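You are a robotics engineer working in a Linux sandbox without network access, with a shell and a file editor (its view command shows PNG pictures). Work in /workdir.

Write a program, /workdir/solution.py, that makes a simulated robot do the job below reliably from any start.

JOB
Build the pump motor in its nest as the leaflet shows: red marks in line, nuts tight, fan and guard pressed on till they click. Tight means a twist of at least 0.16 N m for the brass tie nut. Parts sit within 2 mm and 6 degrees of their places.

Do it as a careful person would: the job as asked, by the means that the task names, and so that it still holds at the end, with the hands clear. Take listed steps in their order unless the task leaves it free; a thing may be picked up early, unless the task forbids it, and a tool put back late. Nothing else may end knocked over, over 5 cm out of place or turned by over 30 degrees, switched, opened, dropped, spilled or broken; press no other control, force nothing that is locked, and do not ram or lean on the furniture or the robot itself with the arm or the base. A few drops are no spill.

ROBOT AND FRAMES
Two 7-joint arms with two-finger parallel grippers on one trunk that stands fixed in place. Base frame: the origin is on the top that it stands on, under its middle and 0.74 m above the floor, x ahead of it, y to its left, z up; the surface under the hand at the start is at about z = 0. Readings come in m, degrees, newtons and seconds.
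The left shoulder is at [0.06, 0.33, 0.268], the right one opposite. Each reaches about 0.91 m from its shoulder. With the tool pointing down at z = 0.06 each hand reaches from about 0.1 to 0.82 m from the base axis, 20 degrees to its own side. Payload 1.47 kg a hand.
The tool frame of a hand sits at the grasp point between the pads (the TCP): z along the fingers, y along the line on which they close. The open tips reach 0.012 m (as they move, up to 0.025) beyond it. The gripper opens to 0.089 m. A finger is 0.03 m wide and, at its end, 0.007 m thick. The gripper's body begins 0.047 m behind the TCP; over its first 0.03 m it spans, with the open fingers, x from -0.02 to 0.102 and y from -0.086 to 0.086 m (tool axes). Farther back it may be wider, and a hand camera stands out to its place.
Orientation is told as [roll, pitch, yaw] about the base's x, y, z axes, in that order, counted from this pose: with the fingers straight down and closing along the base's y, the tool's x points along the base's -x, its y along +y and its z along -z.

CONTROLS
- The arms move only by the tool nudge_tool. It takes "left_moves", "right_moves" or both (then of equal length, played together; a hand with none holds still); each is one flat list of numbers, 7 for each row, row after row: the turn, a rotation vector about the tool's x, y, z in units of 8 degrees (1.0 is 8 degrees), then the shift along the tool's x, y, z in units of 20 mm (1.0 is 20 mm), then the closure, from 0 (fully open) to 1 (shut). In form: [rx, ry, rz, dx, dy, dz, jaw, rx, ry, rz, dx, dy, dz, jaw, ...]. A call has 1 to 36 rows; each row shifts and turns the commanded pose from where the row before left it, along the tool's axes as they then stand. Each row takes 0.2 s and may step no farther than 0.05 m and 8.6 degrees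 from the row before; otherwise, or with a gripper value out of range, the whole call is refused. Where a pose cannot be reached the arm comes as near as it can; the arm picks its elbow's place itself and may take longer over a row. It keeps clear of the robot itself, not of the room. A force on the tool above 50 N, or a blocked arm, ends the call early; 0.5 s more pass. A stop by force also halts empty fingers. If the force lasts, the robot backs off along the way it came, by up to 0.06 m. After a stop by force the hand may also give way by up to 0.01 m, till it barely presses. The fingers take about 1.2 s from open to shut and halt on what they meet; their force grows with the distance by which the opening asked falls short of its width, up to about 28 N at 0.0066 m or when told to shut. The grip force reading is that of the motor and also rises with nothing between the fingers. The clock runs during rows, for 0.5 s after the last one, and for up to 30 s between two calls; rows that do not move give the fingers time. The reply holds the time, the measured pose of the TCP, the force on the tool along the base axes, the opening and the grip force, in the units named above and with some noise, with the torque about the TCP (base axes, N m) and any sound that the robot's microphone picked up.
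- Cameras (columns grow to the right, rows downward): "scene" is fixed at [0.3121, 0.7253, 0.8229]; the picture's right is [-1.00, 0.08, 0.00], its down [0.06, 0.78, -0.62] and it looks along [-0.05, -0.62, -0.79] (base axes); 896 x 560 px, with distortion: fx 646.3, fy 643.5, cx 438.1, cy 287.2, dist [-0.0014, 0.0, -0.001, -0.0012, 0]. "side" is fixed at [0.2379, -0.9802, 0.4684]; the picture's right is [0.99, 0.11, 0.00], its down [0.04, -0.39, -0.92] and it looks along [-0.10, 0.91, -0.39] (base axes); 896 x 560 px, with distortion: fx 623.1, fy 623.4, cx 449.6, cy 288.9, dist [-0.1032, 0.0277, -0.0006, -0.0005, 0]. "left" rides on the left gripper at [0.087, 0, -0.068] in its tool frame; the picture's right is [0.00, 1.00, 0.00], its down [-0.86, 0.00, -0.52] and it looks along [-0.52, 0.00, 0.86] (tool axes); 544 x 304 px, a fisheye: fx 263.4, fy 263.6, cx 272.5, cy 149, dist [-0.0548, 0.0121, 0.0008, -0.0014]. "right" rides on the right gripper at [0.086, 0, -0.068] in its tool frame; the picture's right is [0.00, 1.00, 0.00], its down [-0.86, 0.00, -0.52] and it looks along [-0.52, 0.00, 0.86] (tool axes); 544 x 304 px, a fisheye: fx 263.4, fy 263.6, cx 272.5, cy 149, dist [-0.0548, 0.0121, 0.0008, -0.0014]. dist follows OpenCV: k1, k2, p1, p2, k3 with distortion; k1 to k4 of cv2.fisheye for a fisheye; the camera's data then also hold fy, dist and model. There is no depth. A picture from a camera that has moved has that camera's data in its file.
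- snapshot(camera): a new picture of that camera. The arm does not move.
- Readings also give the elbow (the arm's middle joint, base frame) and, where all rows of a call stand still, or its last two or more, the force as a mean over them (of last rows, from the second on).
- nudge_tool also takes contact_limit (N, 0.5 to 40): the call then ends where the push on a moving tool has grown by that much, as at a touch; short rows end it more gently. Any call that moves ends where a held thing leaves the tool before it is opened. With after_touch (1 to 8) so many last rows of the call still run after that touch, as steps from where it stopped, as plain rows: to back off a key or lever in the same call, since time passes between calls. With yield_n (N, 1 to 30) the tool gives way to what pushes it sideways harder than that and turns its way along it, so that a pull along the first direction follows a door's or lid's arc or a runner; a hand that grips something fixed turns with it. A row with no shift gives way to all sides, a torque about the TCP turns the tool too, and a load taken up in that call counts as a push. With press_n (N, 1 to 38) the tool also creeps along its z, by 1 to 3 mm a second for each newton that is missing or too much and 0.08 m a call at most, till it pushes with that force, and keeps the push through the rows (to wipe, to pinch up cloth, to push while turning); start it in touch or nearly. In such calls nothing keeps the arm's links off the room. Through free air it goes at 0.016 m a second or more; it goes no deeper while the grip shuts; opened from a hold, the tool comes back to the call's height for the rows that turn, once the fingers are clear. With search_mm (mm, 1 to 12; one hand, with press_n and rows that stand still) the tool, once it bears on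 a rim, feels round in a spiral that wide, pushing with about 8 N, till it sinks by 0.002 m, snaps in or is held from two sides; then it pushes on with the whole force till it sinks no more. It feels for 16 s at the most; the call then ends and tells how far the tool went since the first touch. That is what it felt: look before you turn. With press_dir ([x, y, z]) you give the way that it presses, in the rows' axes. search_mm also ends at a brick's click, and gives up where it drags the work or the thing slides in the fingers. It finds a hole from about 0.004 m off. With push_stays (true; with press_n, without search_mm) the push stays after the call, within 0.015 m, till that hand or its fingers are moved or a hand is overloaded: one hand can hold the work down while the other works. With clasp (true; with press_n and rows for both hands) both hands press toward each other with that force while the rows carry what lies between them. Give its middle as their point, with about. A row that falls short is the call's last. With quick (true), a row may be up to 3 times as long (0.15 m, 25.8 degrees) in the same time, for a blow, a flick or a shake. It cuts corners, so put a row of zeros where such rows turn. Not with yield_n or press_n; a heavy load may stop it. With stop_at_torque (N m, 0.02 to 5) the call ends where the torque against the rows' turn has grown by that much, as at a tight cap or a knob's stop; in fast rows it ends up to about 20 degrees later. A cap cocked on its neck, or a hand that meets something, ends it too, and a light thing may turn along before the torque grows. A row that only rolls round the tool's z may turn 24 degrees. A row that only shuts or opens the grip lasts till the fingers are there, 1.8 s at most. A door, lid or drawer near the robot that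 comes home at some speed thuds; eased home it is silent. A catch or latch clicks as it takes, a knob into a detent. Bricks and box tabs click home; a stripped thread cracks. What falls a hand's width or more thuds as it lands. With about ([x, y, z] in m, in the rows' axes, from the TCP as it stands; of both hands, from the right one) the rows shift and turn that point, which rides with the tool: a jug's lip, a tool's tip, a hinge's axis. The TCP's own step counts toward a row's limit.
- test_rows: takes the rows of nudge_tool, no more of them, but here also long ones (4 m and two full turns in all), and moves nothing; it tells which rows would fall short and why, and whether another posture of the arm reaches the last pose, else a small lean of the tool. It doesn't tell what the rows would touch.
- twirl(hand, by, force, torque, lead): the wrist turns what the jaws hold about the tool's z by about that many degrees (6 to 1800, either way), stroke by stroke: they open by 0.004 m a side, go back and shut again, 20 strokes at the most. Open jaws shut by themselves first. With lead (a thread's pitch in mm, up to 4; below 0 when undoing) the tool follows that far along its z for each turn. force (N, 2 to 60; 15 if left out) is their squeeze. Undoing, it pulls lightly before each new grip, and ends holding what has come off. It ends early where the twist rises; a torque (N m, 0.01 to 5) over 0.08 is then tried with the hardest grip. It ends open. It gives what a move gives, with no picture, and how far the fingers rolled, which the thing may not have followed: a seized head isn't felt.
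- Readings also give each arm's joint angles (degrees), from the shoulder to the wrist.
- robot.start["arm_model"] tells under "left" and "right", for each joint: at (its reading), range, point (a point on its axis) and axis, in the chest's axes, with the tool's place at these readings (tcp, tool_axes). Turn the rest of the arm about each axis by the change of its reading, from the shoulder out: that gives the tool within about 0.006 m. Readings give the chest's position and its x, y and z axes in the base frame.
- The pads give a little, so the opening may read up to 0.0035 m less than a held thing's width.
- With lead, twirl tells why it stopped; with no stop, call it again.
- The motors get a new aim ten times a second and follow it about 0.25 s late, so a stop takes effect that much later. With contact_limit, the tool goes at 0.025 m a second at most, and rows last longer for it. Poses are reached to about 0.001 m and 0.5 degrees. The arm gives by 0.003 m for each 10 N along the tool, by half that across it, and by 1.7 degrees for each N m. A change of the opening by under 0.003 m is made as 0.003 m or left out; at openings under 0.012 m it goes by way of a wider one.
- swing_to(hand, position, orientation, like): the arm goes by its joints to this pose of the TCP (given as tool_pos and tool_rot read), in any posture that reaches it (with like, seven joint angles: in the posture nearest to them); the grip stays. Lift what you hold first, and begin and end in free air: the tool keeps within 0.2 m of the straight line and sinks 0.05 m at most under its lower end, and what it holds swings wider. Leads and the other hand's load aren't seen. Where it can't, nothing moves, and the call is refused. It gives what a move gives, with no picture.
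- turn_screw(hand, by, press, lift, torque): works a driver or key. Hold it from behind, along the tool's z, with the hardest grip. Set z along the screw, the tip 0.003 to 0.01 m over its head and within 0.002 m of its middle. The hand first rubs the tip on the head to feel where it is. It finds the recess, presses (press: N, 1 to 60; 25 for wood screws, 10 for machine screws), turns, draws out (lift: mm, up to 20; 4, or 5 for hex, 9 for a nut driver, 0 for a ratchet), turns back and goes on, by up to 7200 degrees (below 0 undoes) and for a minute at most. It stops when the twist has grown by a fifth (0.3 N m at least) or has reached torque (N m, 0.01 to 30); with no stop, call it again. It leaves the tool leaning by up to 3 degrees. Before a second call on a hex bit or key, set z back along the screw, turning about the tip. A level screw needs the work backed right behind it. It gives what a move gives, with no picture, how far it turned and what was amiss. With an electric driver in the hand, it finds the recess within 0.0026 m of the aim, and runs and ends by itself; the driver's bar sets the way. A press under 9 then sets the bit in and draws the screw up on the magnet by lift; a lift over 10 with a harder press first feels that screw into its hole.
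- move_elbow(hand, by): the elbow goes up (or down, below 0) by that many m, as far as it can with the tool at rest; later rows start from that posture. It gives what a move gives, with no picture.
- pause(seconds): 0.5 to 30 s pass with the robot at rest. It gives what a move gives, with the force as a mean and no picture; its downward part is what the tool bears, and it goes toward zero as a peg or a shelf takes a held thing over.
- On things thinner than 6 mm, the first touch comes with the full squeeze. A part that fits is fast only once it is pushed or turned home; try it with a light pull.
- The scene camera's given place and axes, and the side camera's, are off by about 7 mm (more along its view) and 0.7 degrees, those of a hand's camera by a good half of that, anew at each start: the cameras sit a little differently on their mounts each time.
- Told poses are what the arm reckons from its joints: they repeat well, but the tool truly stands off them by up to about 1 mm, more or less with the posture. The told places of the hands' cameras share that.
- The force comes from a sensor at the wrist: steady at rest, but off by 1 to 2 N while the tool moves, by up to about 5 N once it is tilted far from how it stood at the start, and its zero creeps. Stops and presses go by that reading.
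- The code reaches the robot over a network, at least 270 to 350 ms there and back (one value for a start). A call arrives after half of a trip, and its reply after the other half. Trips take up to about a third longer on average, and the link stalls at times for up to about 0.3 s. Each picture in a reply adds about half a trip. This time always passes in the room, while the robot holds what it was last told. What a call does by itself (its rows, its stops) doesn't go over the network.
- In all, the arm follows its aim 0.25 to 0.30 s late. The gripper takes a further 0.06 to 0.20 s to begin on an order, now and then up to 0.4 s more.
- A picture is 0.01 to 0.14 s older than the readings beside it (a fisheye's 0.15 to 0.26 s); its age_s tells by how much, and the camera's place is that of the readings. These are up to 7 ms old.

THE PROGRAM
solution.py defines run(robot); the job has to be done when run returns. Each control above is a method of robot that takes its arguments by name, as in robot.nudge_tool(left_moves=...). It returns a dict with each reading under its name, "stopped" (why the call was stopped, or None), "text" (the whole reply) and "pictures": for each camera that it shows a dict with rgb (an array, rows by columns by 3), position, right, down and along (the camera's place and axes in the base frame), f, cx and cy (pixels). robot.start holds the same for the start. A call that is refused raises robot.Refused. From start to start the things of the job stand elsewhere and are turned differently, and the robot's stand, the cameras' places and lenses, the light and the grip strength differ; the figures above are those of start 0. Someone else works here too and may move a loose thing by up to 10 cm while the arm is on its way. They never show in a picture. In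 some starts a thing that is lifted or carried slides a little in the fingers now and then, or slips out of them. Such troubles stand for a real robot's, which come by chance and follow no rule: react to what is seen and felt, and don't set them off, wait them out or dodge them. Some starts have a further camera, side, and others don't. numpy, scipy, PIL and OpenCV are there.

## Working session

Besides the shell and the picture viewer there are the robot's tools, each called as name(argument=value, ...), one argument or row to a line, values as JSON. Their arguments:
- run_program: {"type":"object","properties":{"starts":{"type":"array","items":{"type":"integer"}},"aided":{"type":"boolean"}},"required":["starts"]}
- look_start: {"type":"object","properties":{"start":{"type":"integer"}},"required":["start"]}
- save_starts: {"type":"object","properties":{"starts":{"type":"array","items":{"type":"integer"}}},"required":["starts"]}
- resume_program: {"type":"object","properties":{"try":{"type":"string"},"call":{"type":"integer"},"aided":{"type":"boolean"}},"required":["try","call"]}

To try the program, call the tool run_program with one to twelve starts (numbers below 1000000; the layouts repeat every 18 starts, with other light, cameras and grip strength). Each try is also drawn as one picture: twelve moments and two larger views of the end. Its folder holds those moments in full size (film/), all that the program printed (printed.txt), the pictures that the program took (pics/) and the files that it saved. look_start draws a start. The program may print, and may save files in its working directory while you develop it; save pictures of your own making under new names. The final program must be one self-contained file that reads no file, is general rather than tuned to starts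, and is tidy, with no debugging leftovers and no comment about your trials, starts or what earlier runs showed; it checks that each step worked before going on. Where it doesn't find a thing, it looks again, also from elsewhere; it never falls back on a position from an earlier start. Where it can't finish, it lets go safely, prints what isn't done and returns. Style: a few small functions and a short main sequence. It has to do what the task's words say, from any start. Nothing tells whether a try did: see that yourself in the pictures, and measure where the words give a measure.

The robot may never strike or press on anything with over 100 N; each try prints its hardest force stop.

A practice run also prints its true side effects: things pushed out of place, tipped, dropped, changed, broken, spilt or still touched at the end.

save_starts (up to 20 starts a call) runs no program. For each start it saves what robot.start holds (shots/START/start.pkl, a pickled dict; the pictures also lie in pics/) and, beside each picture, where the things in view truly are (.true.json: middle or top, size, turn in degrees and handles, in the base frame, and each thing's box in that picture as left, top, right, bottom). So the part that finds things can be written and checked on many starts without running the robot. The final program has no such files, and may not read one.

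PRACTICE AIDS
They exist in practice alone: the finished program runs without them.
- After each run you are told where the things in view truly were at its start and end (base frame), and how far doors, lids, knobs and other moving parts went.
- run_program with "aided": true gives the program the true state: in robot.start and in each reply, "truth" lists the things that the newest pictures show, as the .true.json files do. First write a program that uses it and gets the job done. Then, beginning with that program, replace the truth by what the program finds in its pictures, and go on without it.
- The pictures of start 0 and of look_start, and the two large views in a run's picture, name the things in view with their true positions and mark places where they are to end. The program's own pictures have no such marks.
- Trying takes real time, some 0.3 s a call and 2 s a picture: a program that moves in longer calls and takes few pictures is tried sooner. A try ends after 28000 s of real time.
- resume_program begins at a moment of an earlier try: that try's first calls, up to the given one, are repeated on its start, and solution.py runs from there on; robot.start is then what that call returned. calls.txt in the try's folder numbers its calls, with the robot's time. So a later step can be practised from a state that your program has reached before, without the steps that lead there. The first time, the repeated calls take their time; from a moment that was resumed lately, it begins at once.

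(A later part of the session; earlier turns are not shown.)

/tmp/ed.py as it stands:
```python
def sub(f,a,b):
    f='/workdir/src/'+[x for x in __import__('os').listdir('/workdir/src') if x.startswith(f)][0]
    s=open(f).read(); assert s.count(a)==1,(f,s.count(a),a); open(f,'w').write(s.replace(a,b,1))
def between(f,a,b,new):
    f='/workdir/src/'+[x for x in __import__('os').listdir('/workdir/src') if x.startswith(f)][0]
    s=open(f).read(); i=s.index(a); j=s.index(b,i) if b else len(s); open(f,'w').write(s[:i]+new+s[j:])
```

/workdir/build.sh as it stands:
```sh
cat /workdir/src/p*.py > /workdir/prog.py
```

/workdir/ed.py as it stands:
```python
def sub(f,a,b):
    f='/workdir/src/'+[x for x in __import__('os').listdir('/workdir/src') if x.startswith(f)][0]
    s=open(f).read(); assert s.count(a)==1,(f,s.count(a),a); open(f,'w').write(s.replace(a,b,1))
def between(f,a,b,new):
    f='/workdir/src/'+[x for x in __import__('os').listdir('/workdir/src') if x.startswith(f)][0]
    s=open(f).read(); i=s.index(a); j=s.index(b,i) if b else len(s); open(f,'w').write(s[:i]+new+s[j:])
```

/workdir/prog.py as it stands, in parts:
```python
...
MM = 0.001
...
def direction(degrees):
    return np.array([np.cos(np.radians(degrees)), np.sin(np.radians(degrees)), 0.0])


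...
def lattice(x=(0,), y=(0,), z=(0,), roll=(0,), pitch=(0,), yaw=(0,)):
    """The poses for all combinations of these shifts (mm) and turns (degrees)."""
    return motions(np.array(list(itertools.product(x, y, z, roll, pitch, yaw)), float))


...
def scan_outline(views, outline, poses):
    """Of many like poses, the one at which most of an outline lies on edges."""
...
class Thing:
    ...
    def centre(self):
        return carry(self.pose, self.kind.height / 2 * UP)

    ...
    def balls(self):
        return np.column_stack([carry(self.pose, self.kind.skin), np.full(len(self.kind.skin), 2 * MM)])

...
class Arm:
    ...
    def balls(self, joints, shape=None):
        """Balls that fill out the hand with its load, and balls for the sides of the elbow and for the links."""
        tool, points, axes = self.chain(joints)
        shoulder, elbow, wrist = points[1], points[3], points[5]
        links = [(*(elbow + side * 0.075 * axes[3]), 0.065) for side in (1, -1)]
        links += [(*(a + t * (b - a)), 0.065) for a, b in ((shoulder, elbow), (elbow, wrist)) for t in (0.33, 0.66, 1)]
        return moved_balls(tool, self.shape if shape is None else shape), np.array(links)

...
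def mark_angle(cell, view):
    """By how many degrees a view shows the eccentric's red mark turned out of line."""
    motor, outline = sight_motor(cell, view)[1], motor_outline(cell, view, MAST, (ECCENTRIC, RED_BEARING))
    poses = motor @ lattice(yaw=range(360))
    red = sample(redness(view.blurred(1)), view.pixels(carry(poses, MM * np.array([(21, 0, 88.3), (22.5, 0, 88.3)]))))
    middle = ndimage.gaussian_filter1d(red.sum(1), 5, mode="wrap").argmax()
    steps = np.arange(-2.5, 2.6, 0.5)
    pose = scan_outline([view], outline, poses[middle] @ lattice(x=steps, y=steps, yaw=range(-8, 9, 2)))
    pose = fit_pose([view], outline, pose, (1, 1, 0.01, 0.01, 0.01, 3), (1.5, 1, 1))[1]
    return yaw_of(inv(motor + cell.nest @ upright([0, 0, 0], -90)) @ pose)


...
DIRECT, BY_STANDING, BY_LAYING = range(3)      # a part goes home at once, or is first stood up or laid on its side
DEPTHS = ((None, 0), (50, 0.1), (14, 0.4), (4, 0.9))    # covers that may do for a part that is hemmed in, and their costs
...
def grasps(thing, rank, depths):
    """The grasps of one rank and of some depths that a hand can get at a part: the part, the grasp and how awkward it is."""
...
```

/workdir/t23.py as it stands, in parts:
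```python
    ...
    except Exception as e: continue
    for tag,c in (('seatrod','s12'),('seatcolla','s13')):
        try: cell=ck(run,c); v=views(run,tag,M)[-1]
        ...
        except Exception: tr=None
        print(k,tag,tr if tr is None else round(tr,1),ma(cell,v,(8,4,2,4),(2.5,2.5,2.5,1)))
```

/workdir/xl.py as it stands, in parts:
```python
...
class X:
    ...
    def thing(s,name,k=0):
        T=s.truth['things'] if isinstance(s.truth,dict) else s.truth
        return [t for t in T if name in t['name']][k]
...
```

```bash
cd /workdir && sed -i "s/for tag,c in (('seatrod','s12'),('seatcolla','s13')):/for tag,c in (('seateccen','s10'),('seatred','s11'),('seatrod','s12'),('seatcolla','s13')):/; s/ma(cell,v,(8,4,2,4),(2.5,2.5,2.5,1))/ma(cell,v,(8,4,4),(2.5,1.5,1))/" t23.py && ls runs/031_start164/my | grep -E 'seat|ck_' | tr '\n' ' '; OMP_NUM_THREADS=1 python t23.py
```

```text
0536_seatshiel.pkl 0568_seatblack.pkl 0601_seatstato.pkl 0667_seatrotor.pkl 0699_seatspace.pkl 0731_seatcrank.pkl 0765_seatnut.pkl 0799_seatnut.pkl 0867_seatblack.pkl 0898_seateccen.pkl 0916_seatred.pkl 0948_seatred.pkl 0966_seatrod.pkl 0997_seatrod.pkl 1030_seatcolla.pkl 1064_seatfan.pkl 1098_seatguard.pkl ck_end.pkl ck_s0.pkl ck_s1.pkl ck_s10.pkl ck_s11.pkl ck_s12.pkl ck_s13.pkl ck_s14.pkl ck_s2.pkl ck_s3.pkl ck_s4.pkl ck_s5.pkl ck_s6.pkl ck_s7.pkl ck_s8.pkl ck_s9.pkl ck_stock.pkl 164 seateccen -4.2 [ 0.1 -2.7 -2.7 -2.7]
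164 seatred -3.1 [-0.1 -4.4 -4.4 -3.6]
164 seatrod -0.3 [0.  0.1 0.1 0.1]
164 seatcolla 1.8 [ 0.   3.3 -1.1  1.5]
166 seateccen -1.2 [ 0.1 -1.3 -1.3 -1.3]
166 seatred -3.0 [-0.9 -4.4 -4.4 -3.8]
166 seatrod -0.9 [-1.9 -1.1 -1.1 -1.1]
166 seatcolla -2.0 [-0.9 -1.3 -1.3 -1.3]
167 seateccen 0.3 [-0.2 -0.9 -0.9 -0.9]
167 seatred 0.0 [-0.2 -1.2 -1.2 -1.2]
167 seatrod 0.1 [-0.2 -0.8 -0.8 -0.8]
167 seatcolla 1.0 [-1.2 -1.3 -1.3 -1.3]
169 seateccen 6.4 [-1.6  3.8  2.8  1.6]
169 seatred 3.1 [1.1 2.1 1.7 2.7]
169 seatrod 4.0 [5.8 0.3 1.5 4.3]
169 seatcolla 6.9 [3.2 6.  6.  6. ]
171 seateccen -0.2 [ 0.8 -1.4 -1.4 -1.4]
171 seatred -0.5 [ 0.7 -3.5 -2.4 -2.4]
171 seatrod 1.6 [ 0.  -0.8 -0.8 -0.8]
171 seatcolla 1.2 [ 0.2 -0.1 -0.1 -0.1]
173 seateccen 1.1 [-0.  -0.2 -0.2 -0.2]
173 seatred 1.1 [-0.1 -0.3 -0.3 -0.3]
173 seatrod 1.2 [-0.1 -0.5 -0.5 -0.5]
173 seatcolla 0.8 [-1.  -1.2 -1.2 -1.2]
175 seateccen -0.5 [ 0.  -2.7 -2.7 -2.7]
175 seatred 3.6 [2.  2.6 2.6 2.6]
175 seatrod 1.3 [-0.8 -0.8 -0.8 -0.8]
175 seatcolla 0.9 [-0.8 -0.1 -0.1 -0.1]
176 seateccen -0.9 [ 0.5 -0.5 -0.5 -0.5]
176 seatred -0.9 [-0.4 -1.3 -1.3 -1.3]
176 seatrod 0.5 [-0.3 -1.3 -1.3 -1.3]
176 seatcolla 0.7 [-0.3 -8.8  3.2  0.6]
177 seateccen 0.9 [-0.9 -0.6 -0.6 -0.6]
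177 seatred 1.9 [-0.8  0.4  0.4  0.4]
177 seatrod 4.0 [1.6 1.9 1.9 1.9]
177 seatcolla 4.0 [4.5 2.8 2.8 2.8]
178 seateccen -0.7 [ 0.1 -0.8 -0.8 -0.8]
178 seatred 0.2 [ 0.  -0.1 -0.1 -0.1]
178 seatrod 0.2 [-1.8 -1.6 -1.6 -1.6]
178 seatcolla 0.0 [-0.9 -1.6 -1.6 -1.6]
```

```bash
cd /workdir && python - <<'E'
from ed import *
sub('p6_','''    steps = np.arange(-2.5, 2.6, 0.5)
    pose = scan_outline([view], outline, poses[middle] @ lattice(x=steps, y=steps, yaw=range(-8, 9, 2)))''','''    steps = np.arange(-1, 1.1, 0.5)
    pose = scan_outline([view], outline, poses[middle] @ lattice(x=steps, y=steps, yaw=range(-4, 5, 2)))''')
E
sh build.sh; awk 'length>130' prog.py; wc -l prog.py; (OMP_NUM_THREADS=1 timeout 170 python smoke.py 3 150 2>&1 | tail -5) & (OMP_NUM_THREADS=1 timeout 300 python off.py 2>&1 | tail -8); wait; python -m pyflakes prog.py 2>&1 | head
```

```text
        for (posed, grasp, awkward), arm in itertools.product(grasps(thing, rank, depths if rank > DIRECT else DEPTHS[:1]), cell.arms):
        behind = np.r_[thing.centre[:2], max(thing.balls[:, 2].min(), 0) + 2.5 * MM] - (thing.kind.radius + 0.02) * direction(toward)
2145 prog.py
Stopped: the left camera doesn't show the nest clearly. Not fitted: end shield, black-sealed bearing, stator, rotor, brass spacer, crankcase, brass tie nut, brass tie nut, black-sealed bearing, eccentric, red-sealed bearing, piston rod, blue collar, fan, guard.
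10 18s {'swing': 136, 'nudge': 323} || bad5 | shi:r bea:r sta:l rot:l spa:r*1/-30s80 spa:r cra:r nut:r nut:r bea:l*1/20b31s40 bea:l ecc:r bea:rs80 rod:r col:r fan:r*1/-20b17s40 fan:r gua:r
11 15s {'swing': 149, 'nudge': 388} X|XX| bad32 | shi:l*1/-5 shi:l bea:r sta:l rot:l spa:l*1/-20 spa:l cra:l nut:l nut:l*1/-20s40 nut:l bea:l ecc:l*1/-10 ecc:l bea:l rod:l col:l fan:l gua:l*1/-10 gua:l
12 11s {'swing': 121, 'nudge': 312} |X| bad11 | shi:l bea:l sta:l*1/-15s40 sta:l rot:l spa:l cra:r*1/-5s40 cra:r nut:rs80 nut:r bea:r ecc:r bea:r rod:r col:r fan:r gua:r
13 32s {'swing': 166, 'nudge': 331} || bad7 nut:r*1/-20b17s40 | shi:l bea:l sta:l rot:l spa:l*1/-20s40 spa:l cra:l nut:l nut:l bea:l ecc:l PUSHr>[-143.    5.] PUSHl>[-194.  -13.] bea:l rod:r col:l fan:l gua:l
14 23s {'swing': 151, 'nudge': 346} X|X| bad16 | shi:l*1/-10s40 shi:l PUSHl>[ -1. 251.] bea:l*1/-25s40 bea:l sta:l*1/-10 sta:l rot:l spa:l cra:l nut:rs40 nut:r bea:l ecc:l bea:l rod:rs40 col:r fan:rs40 gua:l
15 24s {'swing': 138, 'nudge': 390} XX|X| bad56 ecc:r*1/-20s40 | shi:r bea:r sta:r rot:r spa:r cra:r nut:r nut:r*1/-20s40 nut:r bea:r*1/-10s40 bea:r ecc:r bea:r rod:rs40 col:r*1/-10s40 col:r fan:rs120 gua:l*1/-15b13s40 gua:l
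16 30s {'swing': 165, 'nudge': 366} || bad10 ecc:l*1/0 | shi:r bea:r sta:r*1/10b24s40 sta:r rot:r*1/5 rot:r spa:l*1/20b48s120 spa:l cra:r nut:r nut:r bea:r ecc:r bea:r rod:r col:r fan:r*1/-15s40 fan:r gua:r*1/-15 gua:r
17 12s {'swing': 142, 'nudge': 337} || bad0 | shi:r*1/-10b24 shi:r bea:r sta:r rot:r spa:r cra:l*1/-5s40 cra:l nut:l*1/-10b9s40 nut:l nut:l bea:r*1/20b31s40 bea:r ecc:r bea:r rod:r col:r fan:l gua:l
python3.13: No module named pyflakes
```

```bash
cd /workdir && grep -n -B4 -A3 "for (posed, grasp, awkward), arm in itertools.product(grasps(thing, rank, depths" src/p7* && grep -n -B2 -A3 "behind = np.r_" src/p7*
```

```text
134-    walled = cell.room_at_wall(thing.balls) < 0.022
135-    depths = DEPTHS if distance_to(thing.balls, cell.obstacles(cell.built)).min() < 0.04 else DEPTHS[:1 + walled]
136-    for rank in range(BY_STANDING if walled else DIRECT, worst + 1):
137-        options = []
138:        for (posed, grasp, awkward), arm in itertools.product(grasps(thing, rank, depths if rank > DIRECT else DEPTHS[:1]), cell.arms):
139-            pose = posed.pose @ grasp
140-            place, balls = pose[:3, 3], moved_balls(pose, hand)
141-            blame = sum(max(2 - np.abs(pose - each).sum(), 0) for by, each in cell.spoilt
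167-    hand, obstacles, options = hand_shape(0), cell.obstacles(cell.others(thing)), []
168-    for toward, facing, roll in itertools.product(range(0, 360, 10), (0, 180), range(-56, 57, 4)):
169:        behind = np.r_[thing.centre[:2], max(thing.balls[:, 2].min(), 0) + 2.5 * MM] - (thing.kind.radius + 0.02) * direction(toward)
170-        start = tool_pose(behind, toward + facing) @ frame(axes=turn([1, 0, 0], roll))
171-        start = start @ frame([0, -7.5 * MM * np.sign(roll), -tip_reach(0)])
172-        shifts = np.outer(np.linspace(0, 0.075, 8), direction(toward))
```

```bash
cd /workdir && python - <<'E'
from ed import *
sub('p7_','''        options = []
        for (posed, grasp, awkward), arm in itertools.product(grasps(thing, rank, depths if rank > DIRECT else DEPTHS[:1]), cell.arms):''','''        options, choice = [], grasps(thing, rank, depths if rank > DIRECT else DEPTHS[:1])
        for (posed, grasp, awkward), arm in itertools.product(choice, cell.arms):''')
sub('p7_','''    for toward, facing, roll in itertools.product(range(0, 360, 10), (0, 180), range(-56, 57, 4)):
        behind = np.r_[thing.centre[:2], max(thing.balls[:, 2].min(), 0) + 2.5 * MM] - (thing.kind.radius + 0.02) * direction(toward)''','''    foot = np.r_[thing.centre[:2], max(thing.balls[:, 2].min(), 0) + 2.5 * MM]
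    for toward, facing, roll in itertools.product(range(0, 360, 10), (0, 180), range(-56, 57, 4)):
        behind = foot - (thing.kind.radius + 0.02) * direction(toward)''')
E
sh build.sh; awk 'length>130' prog.py; sed -n 125,200p src/p7*; OMP_NUM_THREADS=1 timeout 40 python off.py 2>&1 | head -2; cp solution.py solution_035.py; cp prog.py solution.py
```

```text
        gateway = free and cell.gateway(arm, poses[0], hand_shape(step.kind.width * MM, held))
        if gateway:
            yield Way(arm, *gateway, poses, home)


def takings(cell, thing, worst=BY_LAYING):
    """Ways to take a part, best first. A grasp comes late if a like one has failed, and not at all if two have."""
    obstacles, thing, fits = cell.obstacles(cell.others(thing)), thing.gripped, {}
    hand = hand_shape(approach_gap(thing.kind))
    walled = cell.room_at_wall(thing.balls) < 0.022
    depths = DEPTHS if distance_to(thing.balls, cell.obstacles(cell.built)).min() < 0.04 else DEPTHS[:1 + walled]
    for rank in range(BY_STANDING if walled else DIRECT, worst + 1):
        options, choice = [], grasps(thing, rank, depths if rank > DIRECT else DEPTHS[:1])
        for (posed, grasp, awkward), arm in itertools.product(choice, cell.arms):
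            pose = posed.pose @ grasp
            place, balls = pose[:3, 3], moved_balls(pose, hand)
            blame = sum(max(2 - np.abs(pose - each).sum(), 0) for by, each in cell.spoilt
                        if by is arm and apart(place, each[:3, 3]) < 0.03)
            room, reach = cell.room_at_feet(balls), apart(place, arm.shoulder)
            tight = max(0.03 - distance_to(balls[balls[:, 3] > 0.015], cell.shunned(arm)).min(), 0) + 5 * max(4 * MM - room, 0)
            tight += 4 * max(0.02 - cell.room_at_wall(balls[balls[:, 3] < 0.01]), 0) if walled else 0
            twist = abs(wrap(yaw_of(pose) - bearing(place - arm.shoulder)))
            strain = twist / 360 + 3 * abs(reach - 0.4) + 5 * max(0.2 - reach, 0)
            cost = awkward + blame + strain + 8 * cell.crowding(balls) + 40 * tight + 0.3 * arm.parked
            options += [(cost, arm, posed, grasp)] * bool(blame < 3.6 and room > -2 * MM)
        for _, arm, posed, grasp in sorted(options, key=lambda option: option[0]):
            held, key = Thing(thing.kind, inv(grasp)), (arm, round(yaw_of(grasp)) * bool(thing.kind.period))
            if rank == DIRECT and key not in fits:
                fits[key] = any(fittings(cell, cell.step_of(thing.kind), arm, held))
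            way = (rank > DIRECT or fits[key]) and way_down(cell, arm, posed.pose @ grasp, held, obstacles)
            if way:
                yield Taking(way, posed, grasp, rank)


def only_by_corners(cell, thing):
    """Whether a part is flat, and its best grasp leans so far that only a corner of each pad would hold it."""
    flat = thing.plain and thing.kind.band[1] - max(thing.kind.ledge, 0) <= 10
    return flat and any(abs(lean_of(best.way.goal[2, :3])) > 27 for best in itertools.islice(takings(cell, thing), 1))


def pushings(cell, thing):
    """Ways to push a part into the open with the side of the shut fingers, best first."""
    hand, obstacles, options = hand_shape(0), cell.obstacles(cell.others(thing)), []
    foot = np.r_[thing.centre[:2], max(thing.balls[:, 2].min(), 0) + 2.5 * MM]
    for toward, facing, roll in itertools.product(range(0, 360, 10), (0, 180), range(-56, 57, 4)):
        behind = foot - (thing.kind.radius + 0.02) * direction(toward)
        start = tool_pose(behind, toward + facing) @ frame(axes=turn([1, 0, 0], roll))
        start = start @ frame([0, -7.5 * MM * np.sign(roll), -tip_reach(0)])
        shifts = np.outer(np.linspace(0, 0.075, 8), direction(toward))
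        swept = np.concatenate([moved_balls(shifted(start, shift), hand) for shift in shifts])
        rooms = [min(distance_to(balls, obstacles).min(), cell.room_at_wall(balls))
                 for balls in (moved_balls(frame(shift), thing.balls) for shift in shifts)]
        room = min(cell.room_at_feet(swept), distance_to(swept, obstacles).min())
        if room > MM and min(rooms) > rooms[0] - 2 * MM and rooms[-1] > rooms[0] + 0.01:
            options.append((cell.crowding(swept) / 20 - min(room, 0.01) - rooms[-1] / 4, start, shifted(start, shifts[-1])))
    for (_, start, end), arm in itertools.product(sorted(options, key=lambda option: option[0]), cell.arms):
        way = way_down(cell, arm, start, Thing(thing.kind, inv(start) @ thing.pose), cell.obstacles(cell.others()), shut=True)
        if way and cell.reaches(arm, end, hand):
            yield replace(way, poses=[*way.poses, start], goal=end)


def bare_spots(cell, arm, kind, lean):
    """Places on the bench at which an arm may set a part down; first the roomy ones that both hands reach with ease."""
    spots = CHART[::4, ::4].reshape(-1, 3)
    room = np.minimum(ndimage.distance_transform_edt(cell.covered < 0.5)[::4, ::4].ravel() * CHART_STEP,
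                      distance_to(np.c_[spots + 0.01 * UP, 0 * spots[:, 0]], cell.obstacles(cell.others())))
    own, other, nest = (norm(spots[:, :2] - point[:2], axis=1)
                        for point in (arm.shoulder, cell.other(arm).shoulder, cell.nest[:3, 3]))
    costs = (np.abs(own - 0.4 - 0.2 * np.sin(np.radians(lean))) + np.maximum(np.abs(other - 0.45) - 0.12, 0) + 0.3 * nest
             + 3 * np.maximum(0.2 - spots[:, 0], 0) + 6 * np.maximum(kind.radius + 0.04 - room, 0))
    order = np.argsort(costs)
    return spots[order[(room[order] > 0.035) & (nest[order] > BY_THE_NEST + 0.01)]]


def puttings(cell, arm):
    """Ways to set the held part down so that it is better to take, each with the part as it will then lie."""
0 12s {'swing': 138, 'nudge': 336} || bad14 | shi:l bea:l sta:l rot:l spa:l*1/-20s40 spa:l cra:r nut:l nut:l*1/-30b25s40 nut:l bea:rs40 ecc:r bea:rs40 rod:rs80 col:r fan:r gua:l*1/-10s40 gua:l
1 12s {'swing': 108, 'nudge': 299} |X| bad5 | shi:r bea:r sta:r rot:r*1/-10s40 rot:r spa:rs40 cra:rs40 nut:r nut:r bea:r ecc:r bea:r rod:r col:r fan:l gua:l
```

```bash
cd /workdir && for d in runs/035_* runs/034_* runs/033_* runs/032_*; do echo $d $(ls -lt --time-style=+%H:%M:%S $d/pics | sed -n '2p;$p' | awk '{print $6}') $(stat -c %y $d/printed.txt | cut -c12-19); done
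```

```text
runs/035_start181 00:00:00 00:00:00 00:41:09
runs/035_start182 00:00:00 00:00:00 00:39:37
runs/035_start183 00:00:00 00:00:00 00:38:06
runs/035_start184 00:00:00 00:00:00 01:26:11
runs/035_start185 00:00:00 00:00:00 00:37:52
runs/035_start186 00:00:00 00:00:00 00:40:26
runs/035_start187 00:00:00 00:00:00 00:44:50
runs/035_start188 00:00:00 00:00:00 00:35:09
runs/035_start189 00:00:00 00:00:00 00:41:50
runs/035_start190 00:00:00 00:00:00 00:28:19
runs/035_start191 00:00:00 00:00:00 00:45:52
runs/035_start192 00:00:00 00:00:00 00:39:46
runs/034_start180 00:00:00 00:00:00 23:36:41
runs/033_start180 00:00:00 00:00:00 23:24:09
runs/032_start179 00:00:00 00:00:00 23:09:32
runs/032_start180 00:00:00 00:00:00 23:08:32
```

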